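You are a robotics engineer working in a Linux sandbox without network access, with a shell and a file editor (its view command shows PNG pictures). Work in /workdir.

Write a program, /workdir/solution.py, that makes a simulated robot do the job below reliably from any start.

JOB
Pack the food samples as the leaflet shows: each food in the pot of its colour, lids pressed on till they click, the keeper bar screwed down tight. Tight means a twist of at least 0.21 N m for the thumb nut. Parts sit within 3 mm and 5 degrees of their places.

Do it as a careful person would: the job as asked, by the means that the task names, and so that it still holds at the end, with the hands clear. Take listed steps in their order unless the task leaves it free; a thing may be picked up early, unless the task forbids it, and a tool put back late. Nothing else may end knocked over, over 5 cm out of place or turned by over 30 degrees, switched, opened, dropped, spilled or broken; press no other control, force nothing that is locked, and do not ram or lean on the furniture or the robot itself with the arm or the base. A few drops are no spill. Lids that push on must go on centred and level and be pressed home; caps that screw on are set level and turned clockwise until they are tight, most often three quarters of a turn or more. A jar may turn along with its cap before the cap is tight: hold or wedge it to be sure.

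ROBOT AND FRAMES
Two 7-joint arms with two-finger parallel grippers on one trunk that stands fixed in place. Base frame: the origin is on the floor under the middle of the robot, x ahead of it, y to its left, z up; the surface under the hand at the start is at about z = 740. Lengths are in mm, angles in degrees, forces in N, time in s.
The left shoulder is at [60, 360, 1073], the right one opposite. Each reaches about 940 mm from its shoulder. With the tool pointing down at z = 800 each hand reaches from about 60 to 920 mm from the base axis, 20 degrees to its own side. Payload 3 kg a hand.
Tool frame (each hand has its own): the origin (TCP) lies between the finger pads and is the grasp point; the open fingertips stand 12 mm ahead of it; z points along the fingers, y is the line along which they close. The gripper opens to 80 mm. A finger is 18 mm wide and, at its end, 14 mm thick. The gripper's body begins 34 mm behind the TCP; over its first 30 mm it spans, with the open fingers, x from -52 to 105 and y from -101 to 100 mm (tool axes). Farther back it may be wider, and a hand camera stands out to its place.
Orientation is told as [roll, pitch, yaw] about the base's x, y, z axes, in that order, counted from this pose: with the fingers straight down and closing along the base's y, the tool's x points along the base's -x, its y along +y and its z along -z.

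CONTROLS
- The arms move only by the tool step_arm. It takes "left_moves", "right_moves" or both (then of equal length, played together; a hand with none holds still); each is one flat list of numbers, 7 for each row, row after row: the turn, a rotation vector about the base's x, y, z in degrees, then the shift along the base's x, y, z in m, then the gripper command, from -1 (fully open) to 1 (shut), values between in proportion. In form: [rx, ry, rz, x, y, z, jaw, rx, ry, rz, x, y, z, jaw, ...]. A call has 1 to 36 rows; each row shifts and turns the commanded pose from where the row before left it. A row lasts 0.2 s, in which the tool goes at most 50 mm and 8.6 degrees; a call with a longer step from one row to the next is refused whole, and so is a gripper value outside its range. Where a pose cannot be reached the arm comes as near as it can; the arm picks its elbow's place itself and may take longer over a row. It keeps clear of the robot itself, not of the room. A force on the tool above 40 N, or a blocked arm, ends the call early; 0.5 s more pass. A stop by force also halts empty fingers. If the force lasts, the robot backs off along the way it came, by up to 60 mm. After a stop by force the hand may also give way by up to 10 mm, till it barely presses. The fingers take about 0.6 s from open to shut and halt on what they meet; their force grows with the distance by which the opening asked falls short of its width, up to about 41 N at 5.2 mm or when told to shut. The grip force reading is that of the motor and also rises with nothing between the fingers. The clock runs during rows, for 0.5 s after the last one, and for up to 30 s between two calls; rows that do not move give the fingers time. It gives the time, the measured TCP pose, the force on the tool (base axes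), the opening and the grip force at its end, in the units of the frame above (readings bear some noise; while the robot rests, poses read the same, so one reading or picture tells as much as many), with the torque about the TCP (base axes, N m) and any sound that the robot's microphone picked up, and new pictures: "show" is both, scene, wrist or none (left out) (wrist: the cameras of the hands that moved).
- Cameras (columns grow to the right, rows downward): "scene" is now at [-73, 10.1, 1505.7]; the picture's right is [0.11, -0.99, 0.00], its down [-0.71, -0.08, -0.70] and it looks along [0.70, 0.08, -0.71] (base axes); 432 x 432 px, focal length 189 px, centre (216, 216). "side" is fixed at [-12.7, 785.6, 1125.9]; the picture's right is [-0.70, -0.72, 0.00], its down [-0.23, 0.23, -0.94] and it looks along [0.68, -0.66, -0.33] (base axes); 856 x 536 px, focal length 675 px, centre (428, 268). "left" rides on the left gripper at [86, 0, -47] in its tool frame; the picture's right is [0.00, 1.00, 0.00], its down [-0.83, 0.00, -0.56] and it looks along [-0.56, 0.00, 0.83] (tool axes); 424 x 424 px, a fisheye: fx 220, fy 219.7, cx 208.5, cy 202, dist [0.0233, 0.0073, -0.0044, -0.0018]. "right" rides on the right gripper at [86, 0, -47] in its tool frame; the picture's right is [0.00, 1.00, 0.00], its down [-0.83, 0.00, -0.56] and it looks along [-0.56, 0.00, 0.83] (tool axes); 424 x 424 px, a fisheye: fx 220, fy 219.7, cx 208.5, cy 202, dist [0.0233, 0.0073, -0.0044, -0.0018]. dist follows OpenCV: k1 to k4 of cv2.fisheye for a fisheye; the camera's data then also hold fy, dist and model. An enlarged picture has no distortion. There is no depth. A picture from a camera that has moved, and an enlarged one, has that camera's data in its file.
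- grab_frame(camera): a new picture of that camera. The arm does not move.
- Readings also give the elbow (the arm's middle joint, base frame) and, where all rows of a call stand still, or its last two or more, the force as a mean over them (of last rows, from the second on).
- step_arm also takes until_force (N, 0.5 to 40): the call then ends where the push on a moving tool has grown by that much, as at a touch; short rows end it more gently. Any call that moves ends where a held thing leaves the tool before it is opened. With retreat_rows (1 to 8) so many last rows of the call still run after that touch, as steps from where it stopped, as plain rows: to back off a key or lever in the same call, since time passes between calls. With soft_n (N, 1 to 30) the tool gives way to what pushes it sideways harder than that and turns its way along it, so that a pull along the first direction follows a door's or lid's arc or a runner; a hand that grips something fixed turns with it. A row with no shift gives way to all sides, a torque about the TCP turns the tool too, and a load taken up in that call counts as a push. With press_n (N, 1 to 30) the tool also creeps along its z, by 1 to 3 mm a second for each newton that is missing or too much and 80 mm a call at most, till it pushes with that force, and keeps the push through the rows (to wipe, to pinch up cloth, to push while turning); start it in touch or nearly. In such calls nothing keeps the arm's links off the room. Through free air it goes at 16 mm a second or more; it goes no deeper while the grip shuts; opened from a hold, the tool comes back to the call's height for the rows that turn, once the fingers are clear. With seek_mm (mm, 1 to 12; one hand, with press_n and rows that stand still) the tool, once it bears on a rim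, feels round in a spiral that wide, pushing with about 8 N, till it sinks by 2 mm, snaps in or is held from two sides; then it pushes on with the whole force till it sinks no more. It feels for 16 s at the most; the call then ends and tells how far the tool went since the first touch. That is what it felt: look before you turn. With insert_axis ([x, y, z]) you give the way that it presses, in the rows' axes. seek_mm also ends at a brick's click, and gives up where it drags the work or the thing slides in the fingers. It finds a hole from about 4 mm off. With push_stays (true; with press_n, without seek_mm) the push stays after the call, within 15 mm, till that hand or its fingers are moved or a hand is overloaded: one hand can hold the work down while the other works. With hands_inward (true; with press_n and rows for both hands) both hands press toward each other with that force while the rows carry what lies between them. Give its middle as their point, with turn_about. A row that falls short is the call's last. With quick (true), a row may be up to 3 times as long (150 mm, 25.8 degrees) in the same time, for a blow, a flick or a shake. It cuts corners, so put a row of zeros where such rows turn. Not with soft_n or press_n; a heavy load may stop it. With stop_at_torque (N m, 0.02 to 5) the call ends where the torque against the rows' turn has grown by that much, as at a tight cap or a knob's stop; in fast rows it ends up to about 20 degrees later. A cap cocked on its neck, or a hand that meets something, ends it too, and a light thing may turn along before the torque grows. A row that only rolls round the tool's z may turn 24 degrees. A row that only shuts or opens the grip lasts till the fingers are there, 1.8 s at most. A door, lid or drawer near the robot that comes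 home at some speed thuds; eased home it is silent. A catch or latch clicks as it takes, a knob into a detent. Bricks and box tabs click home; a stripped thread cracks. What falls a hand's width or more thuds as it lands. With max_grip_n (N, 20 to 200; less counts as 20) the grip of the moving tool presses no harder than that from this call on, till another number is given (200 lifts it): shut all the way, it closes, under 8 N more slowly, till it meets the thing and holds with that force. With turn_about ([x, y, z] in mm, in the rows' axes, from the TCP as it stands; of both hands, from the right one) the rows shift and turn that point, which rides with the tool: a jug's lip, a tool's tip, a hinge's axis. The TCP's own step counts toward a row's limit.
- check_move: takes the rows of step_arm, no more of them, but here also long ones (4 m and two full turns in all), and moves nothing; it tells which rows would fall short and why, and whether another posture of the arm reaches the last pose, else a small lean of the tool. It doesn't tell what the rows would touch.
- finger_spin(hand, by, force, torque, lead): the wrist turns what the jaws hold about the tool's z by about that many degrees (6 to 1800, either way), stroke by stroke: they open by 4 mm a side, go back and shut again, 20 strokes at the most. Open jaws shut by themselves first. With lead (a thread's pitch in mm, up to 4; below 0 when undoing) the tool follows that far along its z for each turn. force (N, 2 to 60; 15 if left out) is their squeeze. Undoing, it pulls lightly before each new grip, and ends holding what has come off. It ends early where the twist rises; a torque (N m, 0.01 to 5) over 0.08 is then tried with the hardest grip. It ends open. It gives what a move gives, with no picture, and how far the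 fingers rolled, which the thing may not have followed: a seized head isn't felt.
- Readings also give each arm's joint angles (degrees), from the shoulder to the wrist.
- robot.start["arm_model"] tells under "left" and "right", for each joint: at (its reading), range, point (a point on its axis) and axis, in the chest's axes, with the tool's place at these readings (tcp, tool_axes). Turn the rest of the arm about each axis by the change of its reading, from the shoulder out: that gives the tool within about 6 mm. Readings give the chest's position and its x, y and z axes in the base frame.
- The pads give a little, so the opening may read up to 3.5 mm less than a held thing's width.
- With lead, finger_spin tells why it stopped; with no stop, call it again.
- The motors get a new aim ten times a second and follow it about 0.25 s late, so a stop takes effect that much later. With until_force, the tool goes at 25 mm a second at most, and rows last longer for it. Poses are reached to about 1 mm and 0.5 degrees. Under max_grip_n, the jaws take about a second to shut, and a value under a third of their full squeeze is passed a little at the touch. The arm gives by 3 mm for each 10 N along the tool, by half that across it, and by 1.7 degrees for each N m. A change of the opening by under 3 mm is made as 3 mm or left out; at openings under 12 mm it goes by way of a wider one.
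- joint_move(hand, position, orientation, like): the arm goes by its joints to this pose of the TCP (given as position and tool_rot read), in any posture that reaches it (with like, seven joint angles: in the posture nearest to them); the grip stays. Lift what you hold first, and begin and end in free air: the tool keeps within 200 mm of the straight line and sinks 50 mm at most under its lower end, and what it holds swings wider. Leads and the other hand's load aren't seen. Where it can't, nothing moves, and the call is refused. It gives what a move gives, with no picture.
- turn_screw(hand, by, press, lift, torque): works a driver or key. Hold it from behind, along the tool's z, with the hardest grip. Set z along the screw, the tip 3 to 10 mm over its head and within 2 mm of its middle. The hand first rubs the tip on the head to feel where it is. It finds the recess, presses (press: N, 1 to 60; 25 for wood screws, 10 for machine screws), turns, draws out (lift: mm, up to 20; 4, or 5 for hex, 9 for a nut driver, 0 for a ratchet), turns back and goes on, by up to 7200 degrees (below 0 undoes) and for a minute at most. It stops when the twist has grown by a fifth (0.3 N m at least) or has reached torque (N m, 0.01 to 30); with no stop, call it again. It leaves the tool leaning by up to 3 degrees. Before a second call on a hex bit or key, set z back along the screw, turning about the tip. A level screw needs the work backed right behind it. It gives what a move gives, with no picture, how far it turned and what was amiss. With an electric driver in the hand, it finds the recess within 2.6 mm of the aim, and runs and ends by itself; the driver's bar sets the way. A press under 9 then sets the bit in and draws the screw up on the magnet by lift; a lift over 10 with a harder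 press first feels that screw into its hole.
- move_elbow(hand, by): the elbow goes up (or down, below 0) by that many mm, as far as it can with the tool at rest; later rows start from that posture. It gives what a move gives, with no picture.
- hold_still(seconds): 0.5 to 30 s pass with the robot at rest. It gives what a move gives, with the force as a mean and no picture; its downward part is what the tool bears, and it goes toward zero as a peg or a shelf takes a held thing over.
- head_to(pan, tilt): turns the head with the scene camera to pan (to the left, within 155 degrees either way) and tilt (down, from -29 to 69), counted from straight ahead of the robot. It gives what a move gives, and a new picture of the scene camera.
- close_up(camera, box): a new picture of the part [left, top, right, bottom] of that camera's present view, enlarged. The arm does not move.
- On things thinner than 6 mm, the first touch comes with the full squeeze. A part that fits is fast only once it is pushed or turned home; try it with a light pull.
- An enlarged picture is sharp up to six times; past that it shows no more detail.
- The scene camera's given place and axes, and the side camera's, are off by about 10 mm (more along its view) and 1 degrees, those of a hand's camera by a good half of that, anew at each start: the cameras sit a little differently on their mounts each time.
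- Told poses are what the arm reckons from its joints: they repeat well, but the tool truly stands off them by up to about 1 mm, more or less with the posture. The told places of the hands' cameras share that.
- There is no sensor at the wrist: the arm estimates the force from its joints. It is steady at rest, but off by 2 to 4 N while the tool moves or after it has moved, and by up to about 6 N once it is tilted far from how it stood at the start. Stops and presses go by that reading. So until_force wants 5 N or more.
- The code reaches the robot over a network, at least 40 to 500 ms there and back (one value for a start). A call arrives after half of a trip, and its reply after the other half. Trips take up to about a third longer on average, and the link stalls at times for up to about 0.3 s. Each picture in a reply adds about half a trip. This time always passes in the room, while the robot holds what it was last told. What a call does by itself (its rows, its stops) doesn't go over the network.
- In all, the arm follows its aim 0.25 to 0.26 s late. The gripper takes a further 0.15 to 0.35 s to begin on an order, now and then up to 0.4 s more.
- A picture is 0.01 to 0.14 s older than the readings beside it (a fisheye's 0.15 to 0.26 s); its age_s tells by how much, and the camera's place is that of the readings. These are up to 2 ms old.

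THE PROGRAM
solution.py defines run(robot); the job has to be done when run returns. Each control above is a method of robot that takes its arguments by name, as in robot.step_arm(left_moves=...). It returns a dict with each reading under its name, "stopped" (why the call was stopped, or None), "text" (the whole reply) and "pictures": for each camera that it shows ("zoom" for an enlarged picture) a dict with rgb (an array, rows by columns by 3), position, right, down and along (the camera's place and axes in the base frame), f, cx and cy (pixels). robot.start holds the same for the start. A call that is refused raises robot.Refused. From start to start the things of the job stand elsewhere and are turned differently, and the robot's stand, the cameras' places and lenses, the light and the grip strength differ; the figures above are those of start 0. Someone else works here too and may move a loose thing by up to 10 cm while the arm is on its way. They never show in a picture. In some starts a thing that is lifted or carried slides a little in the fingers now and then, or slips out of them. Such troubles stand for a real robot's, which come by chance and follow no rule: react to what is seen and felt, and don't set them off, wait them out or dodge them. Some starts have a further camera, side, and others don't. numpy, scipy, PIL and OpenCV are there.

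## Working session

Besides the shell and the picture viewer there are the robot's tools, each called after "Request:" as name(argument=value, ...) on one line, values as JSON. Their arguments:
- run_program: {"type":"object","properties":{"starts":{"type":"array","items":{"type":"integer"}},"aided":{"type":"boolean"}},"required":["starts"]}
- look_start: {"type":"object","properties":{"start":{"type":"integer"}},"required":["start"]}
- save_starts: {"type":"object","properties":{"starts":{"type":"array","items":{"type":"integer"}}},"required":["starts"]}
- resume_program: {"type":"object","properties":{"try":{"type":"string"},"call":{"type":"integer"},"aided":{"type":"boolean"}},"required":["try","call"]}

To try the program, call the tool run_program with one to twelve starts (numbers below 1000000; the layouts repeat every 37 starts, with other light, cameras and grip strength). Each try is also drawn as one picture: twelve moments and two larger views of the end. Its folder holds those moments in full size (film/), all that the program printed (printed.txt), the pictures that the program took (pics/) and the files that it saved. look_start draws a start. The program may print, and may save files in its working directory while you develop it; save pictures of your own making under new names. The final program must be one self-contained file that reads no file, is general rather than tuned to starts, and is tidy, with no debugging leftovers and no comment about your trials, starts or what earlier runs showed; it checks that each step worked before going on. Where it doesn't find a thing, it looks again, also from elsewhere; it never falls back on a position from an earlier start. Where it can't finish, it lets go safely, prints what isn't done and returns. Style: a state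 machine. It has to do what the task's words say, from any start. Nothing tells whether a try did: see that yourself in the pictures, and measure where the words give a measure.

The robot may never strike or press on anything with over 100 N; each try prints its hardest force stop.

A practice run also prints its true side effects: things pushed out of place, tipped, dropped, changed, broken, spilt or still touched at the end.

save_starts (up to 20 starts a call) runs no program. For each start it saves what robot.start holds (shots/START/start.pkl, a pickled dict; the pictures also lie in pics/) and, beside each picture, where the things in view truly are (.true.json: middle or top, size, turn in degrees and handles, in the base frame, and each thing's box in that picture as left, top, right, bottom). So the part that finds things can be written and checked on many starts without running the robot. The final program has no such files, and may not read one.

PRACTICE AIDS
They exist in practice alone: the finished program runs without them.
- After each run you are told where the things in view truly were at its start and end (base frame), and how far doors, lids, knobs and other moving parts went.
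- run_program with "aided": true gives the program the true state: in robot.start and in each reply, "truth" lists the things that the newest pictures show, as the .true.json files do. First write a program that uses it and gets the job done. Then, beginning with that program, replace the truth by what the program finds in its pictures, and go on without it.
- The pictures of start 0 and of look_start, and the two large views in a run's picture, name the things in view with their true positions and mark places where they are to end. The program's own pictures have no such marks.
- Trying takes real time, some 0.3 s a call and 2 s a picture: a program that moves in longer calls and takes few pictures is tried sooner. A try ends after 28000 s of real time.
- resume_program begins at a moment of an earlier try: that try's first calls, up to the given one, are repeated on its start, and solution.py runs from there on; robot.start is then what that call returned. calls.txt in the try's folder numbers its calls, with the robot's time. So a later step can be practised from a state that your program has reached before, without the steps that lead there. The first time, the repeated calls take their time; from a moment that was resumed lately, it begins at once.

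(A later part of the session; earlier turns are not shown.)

```bash
cd /workdir && cat src/g_job.py
```

```text
# ---------------------------------------------------------------- the job

class State(Enum):
    SURVEY = auto()
    CALIBRATE = auto()
    CHOOSE = auto()
    SEARCH = auto()
    APPROACH = auto()
    GRASP = auto()
    CARRY = auto()
    SET_DOWN = auto()
    SEAT = auto()
    PRESS = auto()
    CHECK = auto()
    PRESS_AGAIN = auto()
    SPIN = auto()
    TIGHTEN = auto()
    INSPECT = auto()
    RECOVER = auto()
    GIVE_UP = auto()
    DONE = auto()


Step = namedtuple("Step", "kind colour")
STEPS = ([Step(kind, colour) for kind in ("pot", "food", "lid") for colour in WELLS]
         + [Step("bar", None), Step("nut", None)])
SURVEY_SPOTS = {"right": ((690, -200), (430, -250)), "left": ((430, 130), (690, 130), (690, 470), (430, 470))}
SEARCH_SPOTS = lattice([430, 630, 830], [-400, -150, 100, 350, 600], [TABLE])
CALIBRATION_VIEWS = ((0, 0), (60, -10), (-60, -10), (0, -25), (0, 20))      # swing, lean
SEATS = {"pot": WELL_FLOOR, "food": POT_RIM - 7.5, "lid": LID_SEAT, "bar": BAR_SEAT, "nut": BAR_SEAT + 10}
NEAR = 28.0             # the last look is taken from this far behind a grasp
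SHIFTS = [(0.0, 0.0, 0.0)] + [(x, y, 0.0) for x, y, _ in np.vstack([ring(1.2, 0, 6), ring(2.4, 0, 12)])]
TWISTS = [(0.0, 0.0, angle) for angle in (0, 1.2, -1.2, 2.4, -2.4, 3.6, -3.6)]
RIMS = {"pot": [(CARRIER_TOP, SHIFTS)], "lid": [(POT_RIM, SHIFTS)], "nut": [(STUD_TOP, SHIFTS)],
        "bar": [(STUD_TOP, SHIFTS), (PIN_TOP, TWISTS)]}
THREAD_LEAD = 1.25
TIGHT, FIRM, HARDEST = 0.3, 0.46, 0.6      # twists of the nut, in N m
MOST_SETBACKS = 8       # in one step


class Job:
    """The state machine: each state is the method of its name, and returns the next state."""

    def __init__(self, robot):
        self.robot = robot
        self.arms = [Arm(robot, side) for side in ("right", "left")]
        self.bench = Bench([arm.shoulder for arm in self.arms])
        self.planner = Planner(self.bench, self.arms)
        self.todo = list(STEPS)
        self.views = []
        self.part = self.plan = None
        self.last_places = []   # where the part may be, if it is out of sight
        self.held = None        # the part's frame in the tool's, while it is in the jaws
        self.first_fit = None   # how it showed there before it was lifted
        self.grip_gap = 0.0
        self.loose_lids = []    # seated lids that have not been heard to click
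        self.failed_state = None
        self.setbacks = self.attempts = 0

    def run(self, state=State.SURVEY):
        while state is not State.DONE:
            try:
                state = self.enter(state)
            except (Trouble, self.robot.Refused) as trouble:
                print(f"{state.name.lower()}: {trouble}")
                self.setbacks, self.failed_state = self.setbacks + 1, state
                state = State.RECOVER if self.setbacks <= MOST_SETBACKS else State.GIVE_UP

    def enter(self, state):
        return getattr(self, state.name.lower())()

    # ------------------------------------------------------------ helpers

    @property
    def arm(self):
        return self.plan.arm

    @property
    def seat_frame(self):
        kind, colour = self.todo[0]
        return self.bench.carrier @ Frame.at(*WELLS.get(colour, (0, 0)), SEATS[kind])

    @property
    def beneath(self):
        """The parts that the present one is put on."""
        bench, (kind, colour) = self.bench, self.todo[0]
        return {"pot": [], "bar": bench.lids, "nut": [bench.bar]}.get(kind, [bench.pots.get(colour)])

    @property
    def foot(self):
        """Height of the held part's foot above the table."""
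        return self.arm.tool.out(self.held.p)[2] - TABLE

    @property
    def holding(self):
        return self.held is not None and abs(self.arm.gap - self.grip_gap) < 5 and self.arm.squeeze > 0.9

    def load(self, arm):
        return (self.part, self.held) if self.held and arm is self.arm else None

    def move(self, arm, goal):
        arm.untwist()
        ways = self.planner.route(arm, goal, self.load(arm))
        if ways is None:
            raise Trouble(f"the {arm.side} arm finds no free way")
        arm.go(*ways)

    def park(self, arms):
        for arm in arms:
            if np.linalg.norm(arm.pose.p - arm.rest.p) > 10:
                self.move(arm, arm.rest)

    def travel(self, arm, goal):
        """Send this arm to the goal, once the other one is out of the way."""
        self.park(other for other in self.arms if other is not arm)
        self.move(arm, goal)

    def look(self, arm):
        """A picture in which what the hand carries is masked."""
        view = arm.look()
        if self.load(arm):
            view.hide((view.tool @ self.held).out(self.part.shape.hull))
        return view

    def views_of(self, point):
        """Pictures of this place, one after the other, from all sides that an arm can reach."""
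        arms = [self.arm] if self.held else sorted(self.arms, key=lambda arm: apart(arm.pose.p, point))
        past_bar = 150.0 * (self.held is not None and self.part.kind == "bar")
        for swing, side in ((0, 1), (50, -1), (-50, 1)):
            for arm in arms:
                target = np.array([*point[:2], TABLE]) + side * past_bar * turn(arm.bearing(point) + swing)[:, 1]
                pose = self.planner.vantage(arm, target, 210, swing, -10)
                if pose and apart(pose.p, target) < 120 and self.planner.route(arm, pose, self.load(arm)):
                    self.travel(arm, pose)
                    yield self.look(arm)
                    break

    def find_carrier_again(self):
        if not any(self.bench.locate_carrier(view) for view in self.views_of(self.bench.carrier.p)):
            raise Trouble("the carrier is not in sight")

    def sighted(self, view, frame, sure):
        """Take up a new measure of the part.  False if the planned grasp no longer suits it."""
        part = self.part
        note("sight", part.name, frame.p, frame.p - part.frame.p, frame.yaw, sure)
        if not sure:
            self.lose_sight(part.frame.p)
            self.bench.update([view])
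            raise Trouble(f"the {part.name} is not where it was")
        part.frame, part.seen_from = frame, np.linalg.norm(frame.p - view.eye.p)
        plan = self.planner.follow(self.plan, part)
        self.plan = plan or self.plan
        return plan is not None

    def lose_sight(self, *places):
        self.last_places, self.held, self.part.frame, self.part.pitch = list(places), None, None, 0

    def follow_slide(self, view):
        """Take up how the part has moved in the jaws since it was gripped."""
        first = self.first_fit
        fit = self.part.track_in_hand(view, first.frame, 0.8 * first.support)
        slide = fit.frame @ first.frame.inverse()
        shift = np.linalg.norm(slide.out(self.held.p) - self.held.p)
        swing = np.degrees(Rotation.from_matrix(slide.axes).magnitude())
        note("in hand", slide.out(self.held.p) - self.held.p, swing, first.support, fit.support, fit.count, self.arm.gap)
        if fit.support > 0.7 * first.support and (shift > 1.5 or swing > 2.5):
            self.held, self.first_fit = slide @ self.held, first._replace(frame=fit.frame)

    def holding_pose(self, place, height, hop=(0.0, 0.0, 0.0)):
        """The pose in which the held part stands level over the place, its foot at this height."""
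        point = np.array([place.p[0] + hop[0], place.p[1] + hop[1], TABLE + height])
        return level_pose(self.held, point, self.plan.place.yaw + hop[2])

    def aim(self, place):
        """Suit the planned placing to how the part really lies in the jaws."""
        yaw = self.planner.delivery(self.plan, self.part, self.held, place, [] if self.plan.stop else self.beneath)
        if yaw is None:
            raise Trouble(f"held like this, the {self.part.name} cannot be put in its place")
        self.plan = self.plan._replace(place=replace(self.plan.place, yaw=yaw))

    def find_way_in(self, place, rim, hops, offset):
        """Lower the part past a rim, trying small hops till it sinks.  Returns the offset that worked."""
        arm = self.arm
        for hop in hops:
            goal = self.holding_pose(place, rim + 2.5, offset + hop)
            if self.foot > rim + 12 and arm.feel(goal.raised(5)) or arm.settle(goal):
                raise Trouble(f"something is in the way of the {self.part.name}")
            if not arm.sink(7, 1.5, until_force=6) and self.foot > rim - 3:
                arm.sink(3, 1.5, until_force=6)
            note("hop", np.array(hop), self.foot - rim, (arm.tool.p - goal.p)[:2], np.array(arm.reading("wrist_force")))
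            if self.foot < rim - 2.5:
                return offset + hop
            arm.sink(-4, 4)
        raise Trouble(f"the {self.part.name} does not find its way in")

    def let_go(self, spare=RELEASE_SPARE + 1):
        arm = self.arm
        push = arm.reading("wrist_force")[2]
        if push > 6:
            arm.sink(-0.3 * (push - 2), 3.0)
        self.part.frame, self.part.seen_from = arm.tool @ self.held, np.inf
        self.held = None
        arm.jaws(arm.gap + spare)
        note("released", np.array(arm.reading("wrist_force")), arm.gap, arm.sounds)
        self.withdraw()

    def withdraw(self):
        self.arm.go(self.arm.pose.backed(12), stride=6)
        self.arm.go(self.arm.pose.backed(HOVER - 12), stride=30)

    def in_place(self, view):
        """Whether this view shows the present part where it belongs."""
        bench, part = self.bench, self.part
        bench.locate_carrier(view)
        if part.kind == "food":
            return bench.filled(view, self.beneath[0])
        frame, score = bench.measure(view, part, self.seat_frame, 5)
        note("check", part.name, frame.p - self.seat_frame.p, score)
        return score > (0.3 if part.kind == "pot" else 0.5) and apart(frame.p, self.seat_frame.p) < 4

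    def next_step(self):
        self.todo.pop(0)
        self.planner.failed, self.last_places = [], []
        self.setbacks = self.attempts = 0
        return State.CHOOSE

    def stroke(self, height):
        """Turn the nut a little, with a light push that keeps the carrier still.

        Returns the twist that it took, and whether the pads have slid on it.
        """
        arm = self.arm
        if arm.settle(Pose(np.array([*self.bench.carrier.p[:2], height]), arm.pose.yaw)):
            raise Trouble("something is in the way to the thumb nut")
        slack, twists = arm.twist, []
        arm.jaws(0, max_grip_n=200)
        if abs(arm.gap - self.grip_gap) > 4:
            raise Trouble("the jaws do not hold the thumb nut")
        gripped_at = arm.pose.p[2]
        arm.sink(6, 3)
        while len(twists) < 10 and max(twists, default=slack) < slack + HARDEST:
            arm.send([np.array([0, 0, -2.5, 0, 0, 0])])
            twists.append(arm.twist)
        slid = gripped_at - arm.pose.p[2] > 1.4
        note("stroke", arm.pose.yaw, np.array(twists) - slack, gripped_at - arm.pose.p[2], arm.reading("wrist_force")[2], arm.sounds.count("pop"), arm.sounds.count("snap"))
        arm.jaws(44)
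        twist = np.mean(sorted(twists)[-3:]) - (slack + arm.twist) / 2
        arm.sink(-6, 6)
        return twist, slid

    # ------------------------------------------------------------ states

    def survey(self):
        """Look over the table with both hands, balance their colours and find the carrier."""
        for arm in self.arms:
            arm.go(arm.pose.at_height(SURVEY_HEIGHT))
        self.views = []
        for arm in self.arms:
            views = []
            for x, y in SURVEY_SPOTS[arm.side]:
                arm.go(Pose(np.array([x, y, SURVEY_HEIGHT]), 12.0 * self.setbacks * (-1) ** self.setbacks))
                views.append(arm.look())
            arm.go(arm.rest)
            if arm.lens.gain is None:
                arm.lens.gain = TABLE_COLOUR / table_colour(views)
            self.views += views
        for view in self.views:
            view.refresh()
        self.bench.carrier = find_carrier(self.views)
        if self.bench.carrier is None:
            raise Trouble("the carrier is not in sight")
        self.bench.find_furniture(self.views)
        return State.CALIBRATE

    def calibrate(self):
        """Learn how each camera sits on its hand from views of the carrier, then find the parts."""
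        bench = self.bench
        for arm in self.arms:
            views, frames = [], []
            for swing, lean in CALIBRATION_VIEWS:
                pose = self.planner.vantage(arm, bench.carrier.out([0, 0, CARRIER_TOP]), 165, swing, lean)
                if pose:
                    self.travel(arm, pose)
                    view = arm.look()
                    fit = fit_empty_carrier(view, bench.carrier, 32)
                    note("calib view", swing, lean, fit.support, fit.count)
                    if fit.support > 0.5:
                        views.append(view)
                        frames.append(fit.frame)
            carrier, miss = calibrate(arm.lens, views, frames) if len(views) > 2 else (None, np.inf)
            note("calib", arm.side, miss, arm.lens.error, carrier and carrier.p, carrier and carrier.yaw)
            if miss > 0.5:
                arm.lens.error = np.zeros(7)
                raise Trouble(f"the {arm.side} camera does not agree with itself")
            bench.carrier = carrier
        for view in self.views:
            view.refresh()
        bench.find_furniture(self.views)
        bench.update(self.views)
        bench.find_spots(self.views)
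        self.views, self.setbacks = [], 0
        return State.CHOOSE

    def choose(self):
        """Take up the leaflet's next step."""
        if self.loose_lids:
            return State.PRESS_AGAIN
        if not self.todo:
            return State.INSPECT
        bench, (kind, colour) = self.bench, self.todo[0]
        if kind == "lid":
            self.part = min((lid for lid in bench.lids if not lid.seated),
                            key=lambda lid: apart(lid.frame.p, bench.carrier.p) if lid.frame else np.inf)
        else:
            self.part = {"pot": bench.pots.get(colour), "food": bench.foods.get(colour),
                         "bar": bench.bar, "nut": bench.nut}[kind]
        if self.part.seated:            # the nut is on its thread
            return State.TIGHTEN
        return State.APPROACH if self.part.frame else State.SEARCH

    def search(self):
        """Look for the part: first round the place where it was, then all over the table."""
        bench, part = self.bench, self.part
        likely = self.last_places + ([bench.tray.p] if part.kind == "food" and bench.tray else [])
        spots = likely + sorted(filter(bench.open_to_arms, SEARCH_SPOTS),
                                key=lambda spot: min((apart(spot, place) for place in likely), default=0))
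        for arm in self.arms:
            arm.opening = 80.0
        for spot in spots:
            views = list(self.views_of(spot))
            if views and part.kind == "food":
                bench.find_tray(views)
            bench.update(views, part)
            if part.frame and part.pitch and apart(part.frame.p, spot) > 30:
                self.lose_sight(part.frame.p)       # which way it lies shows better from close by
                bench.update(views + list(self.views_of(self.last_places[0])), part)
            if part.frame:
                return State.APPROACH
        print(f"the {part.name} is nowhere to be seen")
        return State.GIVE_UP

    def approach(self):
        """Plan the move of the part and look at it from above the grasp."""
        bench, part = self.bench, self.part
        self.attempts += 1
        plan = self.planner.plan(part, self.seat_frame, self.beneath)
        if plan is None or self.attempts > 2 * MOST_SETBACKS:
            self.lose_sight(part.frame.p)
            raise Trouble(f"no arm can bring the {part.name} to its place")
        self.plan = plan
        note("plan", part.name, part.pitch, plan.arm.side, plan.cost, plan.pick, plan.place, plan.stop and plan.stop.p)
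        self.arm.opening = min(grip_width(part, part.frame, plan.pick.yaw) + GRIPS[part.kind].spare, 80.0)
        self.travel(self.arm, plan.pick.backed(HOVER))
        view = self.arm.look()
        bench.update([view])
        frame, score = bench.measure(view, part, part.frame, 8)
        note("score", score)
        return State.GRASP if self.sighted(view, frame, score > (0.3 if part.pitch else 0.4)) else State.APPROACH

    def grasp(self):
        """Go down round the part, look once more, take it and lift it."""
        arm, part = self.arm, self.part
        if arm.feel(self.plan.pick.backed(NEAR)):
            raise Trouble(f"something is in the way to the {part.name}")
        view = arm.look()
        fit = part.track(view, part.frame, 4)
        note("support", fit.support, fit.count)
        if not self.sighted(view, fit.frame, fit.support > 0.45):
            arm.go(arm.pose.backed(HOVER - NEAR))
            return State.APPROACH
        pick = self.plan.pick
        if arm.feel(pick.backed(NEAR - 5)) or arm.feel(pick):
            raise Trouble(f"something is in the way to the {part.name}")
        width = grip_width(part, part.frame, pick.yaw)
        if part.kind == "food":
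            arm.pinch(2 * part.radius)
        else:
            arm.jaws(0, max_grip_n=GRIPS[part.kind].force)
        note("gripped", arm.gap, width, arm.squeeze, arm.tool.p - pick.p)
        if arm.squeeze < GENTLE or not min(width, 2 * part.radius) - 6 < arm.gap < width + 4:
            raise Trouble(f"the jaws do not hold the {part.name}")
        view = arm.look()
        yaw = part.frame.yaw if part.shape.period else pick.yaw
        skew = wrap(pick.yaw - yaw, 90)     # the closing jaws may have turned it by as much
        fit = part.track(view, Frame.at(*part.frame.p, yaw), 3, np.linspace(0, skew, 1 + int(abs(skew) / 2)))
        self.held, self.grip_gap = view.tool.inverse() @ fit.frame, arm.gap
        self.first_fit = None if part.kind == "food" or part.pitch else part.track_in_hand(view, self.held, 0.0)
        note("held", self.held.p, fit.frame.p - part.frame.p, fit.frame.yaw - yaw, fit.support, fit.count)
        arm.go(pick.raised(12), stride=6)
        arm.go(pick.raised(CARRY_FOOT - part.frame.p[2]), stride=30)
        return State.CARRY

    def carry(self):
        """Bring the part over its place and see how it lies in the jaws and where the place now is."""
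        arm, part, place = self.arm, self.part, self.plan.stop or self.seat_frame
        if part.kind == "pot" and part.pitch:
            part.pitch, self.held = turned_over(part, self.held, self.plan.place.lean)
        self.aim(place)
        self.travel(arm, self.holding_pose(place, CARRY_FOOT - TABLE))
        view = arm.look()
        if not self.holding:
            raise Trouble(f"the {part.name} has slipped out")
        if self.first_fit:
            self.follow_slide(view)
        if self.plan.stop:
            return State.SET_DOWN
        view.hide((view.tool @ self.held).out(part.shape.hull))
        if not self.bench.locate_carrier(view):
            self.find_carrier_again()
            self.aim(self.seat_frame)
            self.travel(arm, self.holding_pose(self.seat_frame, CARRY_FOOT - TABLE))
        elif apart(place.p, self.seat_frame.p) > 6:
            raise Trouble("the carrier has been moved")
        self.aim(self.seat_frame)
        return State.SEAT

    def set_down(self):
        """Put the part on the spot from which it is taken up anew; a tipped pot comes to rest by itself."""
        arm, part, stop = self.arm, self.part, self.plan.stop
        if arm.feel(self.holding_pose(stop, stop.p[2] - TABLE + 9)):
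            raise Trouble(f"something is in the way of the {part.name}")
        arm.sink(9.5, 1.5, until_force=6)
        note("set down", self.foot, np.array(arm.reading("wrist_force")))
        self.let_go(2 * RELEASE_SPARE)
        part.frame = Frame.at(*part.frame.p[:2], stop.p[2], part.frame.yaw)
        part.pitch = 90 * round(part.pitch / 90)
        if part.pitch == 90:            # it may roll
            self.lose_sight(stop.p)
            return State.SEARCH
        return State.APPROACH

    def seat(self):
        """Lower the part into its place, past each rim that it has to find."""
        arm, part, place = self.arm, self.part, self.seat_frame
        arm.sounds = ""
        if part.kind == "food":
            if arm.settle(self.holding_pose(place, SEATS["food"])):
                raise Trouble(f"the {part.name} does not go into its pot")
        else:
            offset = np.zeros(3)
            for rim, hops in RIMS[part.kind]:
                offset = self.find_way_in(place, rim, hops, offset)
            rest = SEATS[part.kind] + {"nut": 7, "lid": 1}.get(part.kind, 0)
            arm.sink(self.foot - rest - 3, 4, until_force=TOUCH + 4)
            for _ in range(3):
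                if self.foot - rest > 1.5:
                    arm.sink(self.foot - rest + 3, 1.5, until_force=TOUCH)
            note("down", self.foot - rest, np.array(arm.reading("wrist_force")))
            if not -2.2 < self.foot - rest < 3:
                raise Trouble(f"the {part.name} does not come to rest in its place")
        if not self.holding:
            raise Trouble(f"the {part.name} has slipped out")
        if part.kind == "lid":
            return State.PRESS
        if part.kind == "nut":
            return State.SPIN
        self.let_go()
        return State.CHECK

    def press(self):
        """Push the lid home till it clicks."""
        arm = self.arm
        for _ in range(14):
            if "snap" in arm.sounds:
                self.let_go()
                return State.CHECK
            if arm.reading("wrist_force")[2] > 33 or self.foot < LID_SEAT - 6:
                break
            arm.sink(1.5, 1.0)
            note("press", self.foot - LID_SEAT, np.array(arm.reading("wrist_force")), arm.sounds)
        raise Trouble("the lid does not click")

    def check(self):
        """See that the part sits where it belongs, from elsewhere too if there is doubt."""
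        part = self.part
        if not (self.in_place(self.arm.look()) or any(map(self.in_place, self.views_of(self.seat_frame.p)))):
            self.lose_sight(self.seat_frame.p)
            raise Trouble(f"the {part.name} is not in its place")
        part.frame, part.seated = self.seat_frame, True
        if part.kind == "food":
            part.frame = part.frame.moved((POT_FLOOR - SEATS["food"]) * UP)
        if part.kind == "lid" and "snap" not in self.arm.sounds:
            self.loose_lids.append(part)
        return self.next_step()

    def press_again(self):
        """Press on a lid that may not be home, with the shut fingertips."""
        self.plan = self.planner.pressing(self.loose_lids[0])
        if self.plan is None:
            raise Trouble("a lid cannot be reached")
        arm, touch = self.arm, self.plan.place
        arm.opening = 0.0
        self.travel(arm, touch.raised(50))
        if arm.feel(touch.raised(8)) or not arm.sink(40, 1.5, until_force=28) or arm.tool.p[2] < touch.p[2] - 6:
            raise Trouble("a lid is not on its pot")
        note("pressed again", arm.tool.p - touch.p, np.array(arm.reading("wrist_force")), arm.sounds[-40:])
        self.withdraw()
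        self.loose_lids.pop(0)
        return State.CHOOSE

    def spin(self):
        """Run the nut down its thread till it meets the bar."""
        arm, self.held = self.arm, None
        self.part.frame, self.part.seated = self.seat_frame, True
        for _ in range(5):
            reply = arm.call("finger_spin", hand=arm.side, by=720, force=20, torque=0.08, lead=THREAD_LEAD)
            arm.opening = arm.gap
            note("spin", reply["fingers rolled"], reply["strokes"], arm.tool.p, arm.gap)
            if reply["stopped"]:
                return State.TIGHTEN
        raise Trouble("the nut does not come down on the bar")

    def tighten(self):
        """Turn the nut in short strokes: it rubs on the bar for a while before it comes to its stop."""
        arm, bench = self.arm, self.bench
        grasp = grasp_pose(bench.nut, self.seat_frame, 0, 0).raised(3)
        first, last = arm.bearing(grasp.p) + arm.roll_range[::-1] + [-15, 30]
        arm.opening, arm.sounds = 44.0, ""
        if apart(arm.pose.p, grasp.p) > 5 or arm.pose.p[2] > grasp.p[2] + 15:
            self.travel(arm, Pose(grasp.p + 60 * UP, first))
        arm.go(Pose(grasp.p, first).at_height(max(arm.pose.p[2], grasp.p[2]) + 2))
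        if arm.feel(Pose(grasp.p, first - 6)):
            raise Trouble("something is in the way to the thumb nut")
        at_stop, tightest = False, 0.0
        while not at_stop and arm.pose.yaw > last:
            before = bench.carrier
            twist, slid = self.stroke(grasp.p[2])
            view = arm.look()
            view.hide(self.seat_frame.out(NUT.hull))
            turned_along = bench.locate_carrier(view) and wrap(before.yaw - bench.carrier.yaw) > 4
            at_stop, tightest = twist > (TIGHT if slid or turned_along else FIRM), max(tightest, twist)
            note("twist", twist, slid, turned_along)
            if turned_along and not at_stop:
                break
        self.withdraw()
        arm.call("hold_still", seconds=3.0)
        if arm.sounds.count("pop") > arm.sounds.count("snap"):
            self.loose_lids = list(bench.lids)
        if not at_stop and tightest < (TIGHT + FIRM) / 2:
            raise Trouble("the nut is not tight yet")
        return self.next_step()

    def inspect(self):
        """A last look at the packed carrier, and the hands away from it."""
        bench, unseen = self.bench, [*self.bench.lids, self.bench.bar, self.bench.nut]
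        for view in self.views_of(bench.carrier.p):
            if bench.locate_carrier(view):
                fits = {part: part.track(view, part.frame, 3) for part in unseen}
                note("inspect", *[f"{p.kind} {f.support:.2f} {apart(f.frame.p, p.frame.p):.1f}" for p, f in fits.items()])
                unseen = [part for part, fit in fits.items()
                          if fit.support < 0.4 or apart(fit.frame.p, part.frame.p) > 3]
            if not unseen:
                break
        for part in unseen:
            print(f"not seen in its place: {part.name}")
        self.park(self.arms)
        return State.DONE

    def recover(self):
        """Get clear of what went wrong and decide how to go on."""
        if not self.bench.spots:
            return State.SURVEY
        if self.plan is None:
            return State.CHOOSE
        arm, part = self.arm, self.part
        if self.held:
            arm.call("hold_still", seconds=1.0)
        if self.holding:
            if self.foot < CARRY_FOOT - TABLE - 2:
                arm.go(arm.pose.raised(CARRY_FOOT - TABLE - self.foot), stride=8)
            if self.setbacks % 2 == 0 or self.plan.stop:
                self.planner.failed.append((arm, self.plan.place))
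                self.plan = self.planner.lay_by(self.plan, part, self.held) or self.plan
            return State.CARRY
        lost_at_seat = self.held and self.failed_state in (State.SEAT, State.PRESS)
        if self.held:
            self.lose_sight(arm.tool.p, *[self.plan.pick.p] * (apart(arm.tool.p, self.plan.pick.p) > 60))
        elif part.frame and self.failed_state in (State.APPROACH, State.GRASP):
            self.planner.failed.append((arm, self.plan.pick))
        if arm.tool.p[2] < CARRY_FOOT + 30:
            if self.failed_state is not State.PRESS_AGAIN:
                arm.jaws(max(arm.opening, arm.gap + RELEASE_SPARE))
            self.withdraw()
        return State.CHECK if lost_at_seat and part.kind != "nut" else State.CHOOSE

    def give_up(self):
        """Put down what is held, take the hands away and tell what is left."""
        left = [" ".join(filter(None, reversed(step))) for step in self.todo] + ["lid pressed home"] * len(self.loose_lids)
        print("not done:", ", ".join(left) or "the last look")
        for stage in (self.recover, self.unload, lambda: self.park(self.arms)):
            with suppress(Trouble, self.robot.Refused):
                stage()
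        return State.DONE

    def unload(self):
        """Lay the held part on a free spot, or else on whatever is beneath the hand."""
        plan = self.holding and self.planner.lay_by(self.plan, self.part, self.held)
        if plan:
            self.plan = plan
            with suppress(Trouble):
                self.carry()
                self.set_down()
        if self.holding:
            self.arm.sink(self.foot, 4, until_force=6)
            self.let_go()


def run(robot):
    Job(robot).run()
```

```bash
cd /workdir && cat src/f_plan.py; cat ed.py; cat build.py; cat dev_wrap.py
```

```text
# ---------------------------------------------------------------- planning

# tips: height of the fingertips over the part's foot; spare: how much wider than the part the jaws open
Grip = namedtuple("Grip", "tips spare force")
GRIPS = {"pot": Grip(29.5, 16, 25), "food": Grip(9.5, 17, None), "lid": Grip(2.5, 14, 200),
         "bar": Grip(3.0, 16, 200), "nut": Grip(3.2, 14, 30)}
LYING_POT_TIPS = {"across": 17.0, "along": 36.0}
LEANS = (0, 6, -6, 12, -12, 18, -18, 24, -24, 30, 36, 42)
RIGHTING_LEANS = (0, -12, 12, -21, 24, -30, 36, 48)
BAR_SKEWS = (0, 12, -12, 24, -24, 32, -32)      # jaws set askew let a lean bring a far bar into reach
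HOVER = 100.0           # the camera looks from this far behind a grasp
CARRY_FOOT = TABLE + STUD_TOP + 16
RELEASE_SPARE = 8.0
RELAY_COST = 12.0
DETOURS = ((0, 0), (0, 50), (70, 0), (70, 50), (-80, 0), (-80, 50), (150, 0), (150, 60), (-160, 50),
           (250, 60), (250, 150))       # by how much a way is drawn in toward the shoulder, and raised

Stance = namedtuple("Stance", "cost pose")
Plan = namedtuple("Plan", "cost arm pick place stop")    # stop: where it is set down on the way, or None


def clearance(pose, gap, cloud, load=None):
    """Distance between the cloud and the hand, with what it carries: (part, its frame in the tool's)."""
    frame = pose.frame
    near = cloud[(np.abs(cloud[:, :2] - pose.p[:2]) < 230).all(1) & (cloud[:, 2] > pose.p[2] - 90)]
    boxes = np.array(BODY_BOXES + finger_boxes(gap), float)
    body = boxes[:len(BODY_BOXES)] * frame.axes[2]
    least = min(pose.p[2] + body.min(1).sum(1).min() - TABLE - 4, 50.0)
    pairs = [(frame.into(near), boxes)]
    if load:
        hull = load[0].shape.hull
        pairs.append(((frame @ load[1]).into(near), np.array([[hull.min(0), hull.max(0)]])))
    for points, bounds in pairs if len(near) else ():
        outside = np.maximum(np.maximum(bounds[:, 0] - points[:, None], points[:, None] - bounds[:, 1]), 0)
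        least = min(least, np.sqrt((outside * outside).sum(2).min()))
    return float(least)


def grasp_pose(part, frame, yaw, lean):
    """The pose in which the jaws hold the part, as it stands at this frame."""
    tilt, tips = np.radians(lean), GRIPS[part.kind].tips
    if part.kind == "pot" and part.pitch == 90:
        tips = LYING_POT_TIPS["across" if abs(wrap(yaw - frame.yaw, 180)) < 45 else "along"]
    height = tips + FINGERTIP * np.cos(tilt) + 9 * abs(np.sin(tilt))
    return Pose(frame.p + height * UP + 7 * np.sin(tilt) * turn(yaw)[:, 0], yaw, lean)


def level_pose(held, place, yaw):
    """The pose in which a part, held like this in the tool frame, stands level at the place."""
    lean = float(np.degrees(np.arctan2(held.axes[0, 2], -held.axes[2, 2])))
    return Pose(place - Pose(np.zeros(3), yaw, lean).frame.out(held.p), yaw, lean)


def grip_width(part, frame, yaw):
    skew = turn(yaw - frame.yaw)
    if part.kind == "bar":
        return (2 * part.radius + 14 * abs(skew[1, 0])) / abs(skew[0, 0])
    return float(np.ptp(part.shape.hull @ skew[:, 1]))


def turned_over(part, held, lean):
    """A held round part's pitch, and its frame in the tool's, once the tool has this lean."""
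    tool = Pose(np.zeros(3), 0, lean).frame
    middle, axis = (tool @ held).out(part.shape.middle), (tool @ held).axes @ part.shape.axis
    pitch = int(round(np.degrees(np.arctan2(np.hypot(axis[0], axis[1]), axis[2]))))
    frame = Frame.at(*(middle - tipped(part.form, pitch).middle), np.degrees(np.arctan2(axis[1], axis[0])))
    return pitch, tool.inverse() @ frame


class Planner:
    """Chooses arms, grasps and ways."""

    def __init__(self, bench, arms):
        self.bench, self.arms = bench, arms
        self.failed = []        # (arm, pose) in which the present step has gone wrong

    def rate(self, arm, pose, gap, cloud, lean_cost, spare=0.0):
        """The cost of working in this pose; None if it is out of reach or too tight."""
        ways = [pose.backed(HOVER), pose.raised(60)]
        if not all(arm.reaches(p, spare) for p in [pose] + ways):
            return None
        room = min(clearance(p, gap, cloud) for p in [pose, pose.backed(15), pose.backed(40)] + ways)
        if room < (1.5 if spare else 2.5):
            return None
        failures = sum(other is arm and apart(old.p, pose.p) < 30 and abs(old.yaw - pose.yaw) < 25
                       and abs(old.lean - pose.lean) < 9 for other, old in self.failed)
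        return (lean_cost * abs(pose.lean) + 30 * max(1 - room / 12, 0) ** 2 + 0.01 * abs(arm.roll(pose))
                + 15 * failures)

    def picks(self, arm, part, frame, lean, cloud, skews=(0,), spare=0.0):
        """The ways to take the part with this lean.  With spare, the arm may go nearer to its limits."""
        period = {"bar": 180}.get(part.kind, 90 if part.shape.period else 15)
        stances = []
        for yaw in (yaw for skew in skews for yaw in arm.yaws(frame.p, frame.yaw + skew, period)):
            pose, width = grasp_pose(part, frame, yaw, lean), grip_width(part, frame, yaw)
            cost = self.rate(arm, pose, min(width + GRIPS[part.kind].spare, 80), cloud, 0.3, spare)
            if cost is not None:
                askew = (2.0 if part.kind == "bar" else 0.6) * abs(width - 2 * part.radius)
                stances.append(Stance(cost + askew, pose))
        return stances

    def places(self, arm, part, seat, lean, cloud):
        """The ways to put the part on its seat with this lean."""
        stances = []
        for yaw in arm.yaws(seat.p, seat.yaw, 180 if part.kind == "bar" else 10):
            pose = grasp_pose(part, seat, yaw, lean)
            if part.kind == "nut" and (lean or abs(arm.roll(pose) - arm.roll_range.mean()) > 50):
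                continue
            cost = self.rate(arm, pose, 2 * part.radius + RELEASE_SPARE, cloud, 0.4 if part.kind == "food" else 1.0)
            if cost is not None:
                stances.append(Stance(cost, pose))
        return stances

    @staticmethod
    def pair(arm, part, frame, seat, picks, places):
        """The best plan out of these picks and places."""
        def cost(pick, place):
            swing = place.pose.yaw - pick.pose.yaw
            askew = part.shape.period and abs(wrap(frame.yaw + swing - seat.yaw, part.shape.period)) > 1
            return pick.cost + place.cost + 0.01 * (abs(swing) + abs(pick.pose.yaw - arm.pose.yaw)) + 5 * askew

        plans = [Plan(cost(pick, place), arm, pick.pose, place.pose, None) for pick in picks for place in places]
        return min(plans, key=lambda plan: plan.cost, default=None)

    def direct(self, part, frame, seat, cloud, places):
        best = None
        for (arm, lean), stances in places.items():
            if best is None or min(stance.cost for stance in stances) + 0.3 * abs(lean) < best.cost:
                plan = self.pair(arm, part, frame, seat, self.picks(arm, part, frame, lean, cloud), stances)
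                if plan and (best is None or plan.cost < best.cost):
                    best = plan
        return best

    def free_spots(self, part, cloud):
        """Empty places to set the part down on, the near and roomy ones first.  Food stays on its tray."""
        bench = self.bench
        if part.kind == "food" and bench.tray:
            spots = [(spot, np.inf) for spot in bench.tray.out(lattice(spread(84, 21), spread(44, 22), [TRAY_FLOOR]))]
            cloud = cloud[cloud[:, 2] > TABLE + TRAY_SIZE[2] + 1]
        else:
            spots = bench.spots
        yaws = part.frame.yaw + np.arange(0, 180, 45 if part.kind == "bar" else 180)
        (wanted, weight), rated = (110, 10) if part.pitch else (40, 4), []
        for frame, margin in ((Frame.at(*spot, yaw), margin) for spot, margin in spots for yaw in yaws):
            gaps = np.maximum(np.abs(frame.into(cloud)) - part.shape.size / 2, 0)
            room = min(np.hypot(gaps[:, 0], gaps[:, 1]).min(), margin - 10)
            if room > 20:
                rated.append((apart(frame.p, part.frame.p) - weight * min(room, wanted), frame))
        return [frame for _, frame in sorted(rated, key=lambda entry: entry[0])]

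    def relay(self, part, seat, cloud, places, limit=np.inf, spare=0.0):
        """A plan that first takes the part to a spot from which it can be seated well."""
        skews = BAR_SKEWS if part.kind == "bar" else (0,) if part.shape.period else (0, 5, 10)
        picks = {(arm, lean): self.picks(arm, part, part.frame, lean, cloud, skews, spare)
                 for lean in LEANS for arm in self.arms}
        picks = {key: sorted(stances, key=lambda stance: stance.cost)[:4] for key, stances in picks.items() if stances}
        order = sorted(picks, key=lambda key: picks[key][0].cost)[:4]
        easiest = min(stance.cost for stances in places.values() for stance in stances)
        good = {key: stances for key, stances in places.items() if min(s.cost for s in stances) < easiest + 3}
        best, found = None, 0
        for stop in self.free_spots(part, cloud) if order else ():
            onward = self.direct(part, stop, seat, cloud, good)
            for arm, lean in order if onward else ():
                plan = self.pair(arm, part, part.frame, stop, picks[arm, lean], self.picks(arm, part, stop, lean, cloud))
                cost = plan.cost - 0.3 * abs(lean) + onward.cost + RELAY_COST if plan else np.inf
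                found += bool(plan)
                if cost < (best.cost if best else limit):
                    best = plan._replace(cost=cost, stop=stop)
            if found > 24:
                break
        return best

    def put_down(self, arm, part, held, yaw, spots, cloud):
        """The pose and the spot for setting down a part that is held like this; None if there are none."""
        def cost(pose):
            mouth = (pose.frame @ held).yaw - arm.bearing(pose.p) - 180     # a lying pot is to face the arm
            rating = self.rate(arm, pose, 2 * part.radius + 2 * RELEASE_SPARE, cloud, 0)
            return np.inf if rating is None else (rating + 0.01 * abs(pose.yaw - yaw)
                                                  + 0.05 * abs(wrap(mouth)) * (part.pitch > 45))

        for spot in spots:
            first = spot.yaw - (level_pose(held, spot.p, 0).frame @ held).yaw
            pose = min((level_pose(held, spot.p, yaw) for yaw in
                        arm.yaws(spot.p, first, 180 if part.kind == "bar" else 30)), key=cost)
            if cost(pose) < 10:
                return pose, spot
        return None

    def righting(self, part):
        """A plan that takes a fallen pot to a free spot, turned toward upright as far as the room allows."""
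        cloud, options = self.bench.obstacles(part), []
        for arm, lean in ((arm, lean) for arm in self.arms for lean in RIGHTING_LEANS):
            for pick in sorted(self.picks(arm, part, part.frame, lean, cloud), key=lambda pick: pick.cost)[:4]:
                for last_lean in RIGHTING_LEANS:
                    pitch, held = turned_over(part, pick.pose.frame.inverse() @ part.frame, last_lean)
                    tilt = wrap(pitch, 90)      # what is left for it to fall by when it is let go
                    if abs(tilt) < 34 and pitch - tilt <= part.pitch:
                        cost = pick.cost + 0.3 * abs(last_lean) + pitch - tilt + abs(tilt)
                        options.append((cost, arm, pick.pose, replace(part, pitch=pitch), held))
        spots = self.free_spots(part, cloud)[:40:2]
        for cost, arm, pick, turned, held in sorted(options, key=lambda option: option[0])[:30]:
            landing = self.put_down(arm, turned, held, pick.yaw, spots, cloud)
            if landing:
                return Plan(cost, arm, pick, *landing)
        return None

    def plan(self, part, seat, beneath):
        """How to bring the part to its seat, or at least nearer to it.  beneath: what it is put on."""
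        if part.kind == "pot" and part.pitch:
            return self.righting(part)
        cloud, above = self.bench.obstacles(part), self.bench.obstacles(part, *beneath)
        places = {(arm, lean): self.places(arm, part, seat, lean, above) for lean in LEANS for arm in self.arms}
        places = {key: stances for key, stances in places.items() if stances}
        if not places:
            return None
        best = self.direct(part, part.frame, seat, cloud, places)
        easiest = min(stance.cost for stances in places.values() for stance in stances)
        if best is None or best.cost > easiest + RELAY_COST + 4:
            best = self.relay(part, seat, cloud, places, best.cost if best else np.inf) or best
        return best or self.relay(part, seat, cloud, places, spare=8.0)

    def follow(self, plan, part):
        """The plan with its grasp set on the part's newest frame; None if that grasp will not do."""
        yaw = plan.pick.yaw
        if part.shape.period:
            skews = BAR_SKEWS if part.kind == "bar" else (0,)
            yaw += min((wrap(part.frame.yaw + skew - yaw, 90) for skew in skews), key=abs)
        pose = grasp_pose(part, part.frame, yaw, plan.pick.lean)
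        gap = min(grip_width(part, part.frame, yaw) + GRIPS[part.kind].spare, 80)
        rating = self.rate(plan.arm, pose, gap, self.bench.obstacles(part), 0, 10.5)
        if rating is None or apart(pose.p, plan.pick.p) > 15:
            return None
        return plan._replace(pick=pose)

    def delivery(self, plan, part, held, place, beneath):
        """The yaw at which the part, held like this, is best put on the place; None if none will do."""
        cloud, planned = self.bench.obstacles(part, *beneath), plan.place.yaw
        if part.kind == "bar":
            askew = place.yaw - (level_pose(held, place.p, planned).frame @ held).yaw
            yaws = plan.arm.yaws(place.p, planned + askew, 180)
        else:
            yaws = plan.arm.yaws(place.p, planned, 10)
        return next((yaw for yaw in sorted(yaws, key=lambda yaw: abs(yaw - planned)) if self.rate(
            plan.arm, level_pose(held, place.p, yaw), plan.arm.gap + RELEASE_SPARE, cloud, 0, 3) is not None), None)

    def lay_by(self, plan, part, held):
        """The plan changed to putting the held part down on a free spot; None if none is in reach."""
        cloud = self.bench.obstacles(part)
        landing = self.put_down(plan.arm, part, held, plan.arm.pose.yaw, self.free_spots(part, cloud), cloud)
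        return landing and Plan(plan.cost, plan.arm, plan.pick, *landing)

    def pressing(self, lid):
        """A plan whose pose sets the shut fingertips on the middle of a seated lid; None if there is none."""
        cloud = self.bench.obstacles(*self.bench.lids, *self.bench.pots.values())
        top, plans = lid.frame.p + (lid.height + 1) * UP, []
        for arm, lean in ((arm, lean) for arm in self.arms for lean in LEANS[:8]):
            for yaw in arm.yaws(top, 0, 15):
                pose = Pose(top, yaw, lean).backed(FINGERTIP).raised(9 * abs(np.sin(np.radians(lean))))
                cost = self.rate(arm, pose, 0, cloud, 1.0)
                if cost is not None:
                    plans.append(Plan(cost + 0.01 * apart(arm.pose.p, top), arm, pose, pose, None))
        return min(plans, key=lambda plan: plan.cost, default=None)

    def vantage(self, arm, point, height, swing=0.0, lean=0.0):
        """A pose that high over the point from which the arm's camera sees it; None if there is none."""
        bearing, tilt, cloud = arm.bearing(point), np.radians(lean), self.bench.obstacles()
        camera = Pose(np.zeros(3), 0, lean).frame.out(CAMERA)
        ahead = -camera[0] - (height + camera[2]) * np.tan(np.radians(22) - tilt)
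        for back in (*range(0, 240, 20), -20, -40, -60):
            pose = Pose(point + height * UP + ahead * turn(bearing + swing)[:, 0] - back * turn(bearing)[:, 0],
                        bearing + swing, lean)
            if arm.reaches(pose) and clearance(pose, 80, cloud) > 25:
                return pose
        return None

    def route(self, arm, goal, load=None):
        """Poses by way of which the arm gets to the goal through free air."""
        cloud = self.bench.obstacles(*(load[:1] if load else ()))
        gap = max(arm.gap, arm.opening)
        needed = min(14.0, *(clearance(pose, gap, cloud, load) - 1 for pose in (arm.pose, goal)))
        spare = 5 if arm.reaches(arm.pose, 5) and arm.reaches(goal, 5) else 13

        def drawn_in(pose, by, rise):
            return replace(pose, p=pose.p - by * turn(arm.bearing(pose.p))[:, 0] + rise * UP)

        for back, rise in DETOURS:
            ways = [drawn_in(arm.pose, back, rise), drawn_in(goal, back, rise), goal] if back or rise else [goal]
            poses = [pose for a, b in zip([arm.pose] + ways, ways) for pose in a.steps_to(b, 20, 8)]
            if all(arm.reaches(pose, spare) for pose in poses) and all(
                    clearance(pose, gap, cloud, load) > max(needed, 0.5) for pose in poses):
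                return ways
        return None

def sub(f,a,b,n=1):
    p='/workdir/src/'+f+'.py' if '/' not in f else f; s=open(p).read(); assert s.count(a)==n,(f,s.count(a),a[:70]); open(p,'w').write(s.replace(a,b))
def between(f,a,z,b):
    p='/workdir/src/'+f+'.py'; s=open(p).read(); assert s.count(a)==1,(f,a); i=s.index(a); j=s.index(z,i+len(a)) if z else len(s); open(p,'w').write(s[:i]+b+s[j:])
"""build.py [run call [state] [experiment.py]]"""
import sys,glob,pickle,base64
src=''.join(open(f).read() for f in sorted(glob.glob('/workdir/src/*.py')))+open('/workdir/dev_wrap.py').read()
a=sys.argv[1:]
if a:
    run=sorted(glob.glob(f'/workdir/runs/{a[0]}*'),key=len)[0]
    calls,snaps,base=pickle.load(open(run+'/trace.pkl','rb'))
    c=[s for s in snaps if s[0]==int(a[1]) and (len(a)<3 or a[2]=='-' or s[1]==a[2])][0]
    src+=f'\nRESUME=({c[0]},{c[1]!r},{base64.b64encode(c[2])!r})\n'
    if a[0].startswith('034'):
        from tr import *
        src=''.join(open(f).read() for f in sorted(glob.glob('/workdir/src/*.py')))+open('/workdir/dev_wrap.py').read()+f'\nRESUME=({c[0]},{c[1]!r},{base64.b64encode(c[2])!r})\n'
        src+='_SPOTS=%r\n'%[[float(x) for x in (*s,m)] for s,m in Trace(a[0]).spots()]
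    if len(a)>3: src+=open(a[3]).read()
    print(run,c[:2])
open('/workdir/solution.py','w').write(src)
compile(src,'s','exec')


# ======== development wrapper
import pickle, io, base64, time, traceback
np.set_printoptions(suppress=True, linewidth=220, precision=2)
_LOG, _SNAP, _CALLS = [], [], []
_SHAPES = {"POT": POT, "LID": LID, "NUT": NUT, "BAR": BAR, **{k: v[1] for k, v in FOODS.items()}}
def _fmt(v):
    if isinstance(v, Pose): return f"<{v.p.round(0)} y{v.yaw:.0f} l{v.lean:.0f}>"
    if isinstance(v, (float, np.floating)): return f"{v:.2f}"
    return str(v)
def note(*a): _LOG.append(f"   [{len(_CALLS)+_BASE[0]}] " + " ".join(map(_fmt, a)))
_BASE = [0]
_print = print
def print(*a):
    _print(*a); note("!!", *a)
class _Proxy:
    def __init__(s, r): s.r, s.start, s.Refused = r, r.start, r.Refused
    def __getattr__(s, n):
        def f(**k):
            rep = getattr(s.r, n)(**k)
            _CALLS.append((n, k, {a: ({c: {x: y for x, y in p.items() if x != "rgb"} for c, p in b.items()} if a == "pictures" else b) for a, b in rep.items()}))
            extra = [l for l in rep["text"].splitlines() if "heard" in l or "reach" in l]
            if rep["stopped"] or extra: note("<<", n, rep["stopped"], *extra)
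            return rep
        return f
class _P(pickle.Pickler):
    def persistent_id(s, o):
        if isinstance(o, _Proxy): return "robot"
        if isinstance(o, Shape): return next(k for k, v in _SHAPES.items() if v is o)  # forms only
        if isinstance(o, View): return "view"
        if isinstance(o, dict) and "text" in o and "stopped" in o or isinstance(o, dict) and "arm_model" in o: return "reply"
        if isinstance(o, type) and o.__name__ in ("Job","Arm","Bench","Planner","Part","Frame","Pose","Lens","Plan","Step","State","Fit") : return "cls " + o.__name__
def restore(blob, robot):
    class U(pickle.Unpickler):
        def persistent_load(s, k):
            if k.startswith("cls "): return globals()[k[4:]]
            return {"robot": robot, "view": None, "reply": robot.start, **_SHAPES}[k]
    job = U(io.BytesIO(blob)).load()
    for p in job.bench.parts:
        if "shape" in vars(p): p.form = vars(p).pop("shape"); p.colour = vars(p).pop("tint").replace("inside ", ""); p.pitch = 0
    if "stand" not in vars(job.bench): job.bench.stand = None; job.planner.failed = []
    class R: start = {**_MODEL, **(robot.start or {})}; Refused = robot.Refused
    if robot.start:
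        R.start["arm_model"] = _MODEL["arm_model"]
        fresh = Job(R)
        for new, old in [(fresh, job), (fresh.bench, job.bench), (fresh.planner, job.planner), *zip(fresh.arms, job.arms)]:
            for k, v in vars(new).items():
                if k not in vars(old) or k == "roll_range": setattr(old, k, v)
    if not vars(job.bench).get("spots") and "_SPOTS" in globals(): job.bench.spots = [(np.array(s[:3]), s[3]) for s in _SPOTS]
    if "shoulders" not in vars(job.bench): job.bench.shoulders = [a.shoulder for a in job.arms]
    return job
_enter = Job.enter
def _traced(self, state):
    b = io.BytesIO(); _P(b).dump(self); _SNAP.append((len(_CALLS) + _BASE[0], state.name, b.getvalue()))
    _LOG.append(f"[{len(_CALLS)+_BASE[0]}] {state.name} {tuple(self.todo[0]) if self.todo and state.name in ('CHOOSE',) else ''} t={_CALLS[-1][2]['time'] if _CALLS else 0:.0f}")
    return _enter(self, state)
Job.enter = _traced
RESUME = None
_MODEL = {'arm_model': {'left': {'at': [11.53, 13.68, 4.18, 106.82, -1.13, 59.46, 16.17], 'range': [[-164.0, 164.0], [-99.0, 99.0], [-164.0, 164.0], [6.0, 174.0], [-164.0, 164.0], [-33.0, 179.0], [-209.0, 119.0]], 'point': [[60.0, 360.0, 0.0], [60.0, 360.0, 0.0], [133.2, 345.1, 307.0], [210.3, 323.2, 287.6], [568.9, 220.9, 164.0], [568.9, 220.9, 164.0], [653.5, 196.3, 57.2]], 'axis': [[0.0, 0.0, -1.0], [0.1999, 0.9798, 0.0], [-0.2317, 0.0473, -0.9716], [0.2688, 0.963, -0.0173], [-0.8279, 0.2402, 0.5069], [0.2784, 0.9605, -0.0003], [-0.0012, 0.0006, 1.0]], 'slides': [False, False, False, False, False, False, False], 'tcp': [653.6, 196.3, -42.8], 'tool_axes': [[-1.0, 0.0, -0.0012], [0.0, 1.0, -0.0006], [0.0012, -0.0006, -1.0]]}, 'right': {'at': [-1.08, -8.04, 0.59, 129.79, 0.08, 58.26, -0.53], 'range': [[-164.0, 164.0], [-99.0, 99.0], [-164.0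, 164.0], [6.0, 174.0], [-164.0, 164.0], [-33.0, 179.0], [-209.0, 119.0]], 'point': [[60.0, -360.0, 0.0], [60.0, -360.0, 0.0], [15.8, -359.2, 312.9], [97.5, -359.9, 324.4], [467.4, -363.3, 192.5], [467.4, -363.3, 192.5], [555.4, -364.2, 85.5]], 'axis': [[0.0, 0.0, 1.0], [0.0189, 0.9998, 0.0], [-0.1399, 0.0026, 0.9902], [0.0088, 1.0, -0.0014], [0.8503, -0.0082, -0.5262], [0.0095, 1.0, -0.0002], [-0.0001, -0.0002, -1.0]], 'slides': [False, False, False, False, False, False, False], 'tcp': [555.4, -364.2, -14.5], 'tool_axes': [[-1.0, 0.0003, 0.0001], [0.0003, 1.0, -0.0002], [-0.0001, -0.0002, -1.0]]}}}
def run(robot):
    robot = _Proxy(robot)
    try:
        if RESUME:
            _BASE[0] = RESUME[0]; job = restore(base64.b64decode(RESUME[2]), robot)
            globals().get("experiment", lambda j, s: j.run(s))(job, State[RESUME[1]])
        else: Job(robot).run()
    except Exception:
        _print(traceback.format_exc()[-700:]); _LOG.append(traceback.format_exc())
    finally:
        open("log.txt", "w").write("\n".join(_LOG) + "\n")
        pickle.dump((_CALLS, _SNAP, _BASE[0]), open("trace.pkl", "wb"))
```

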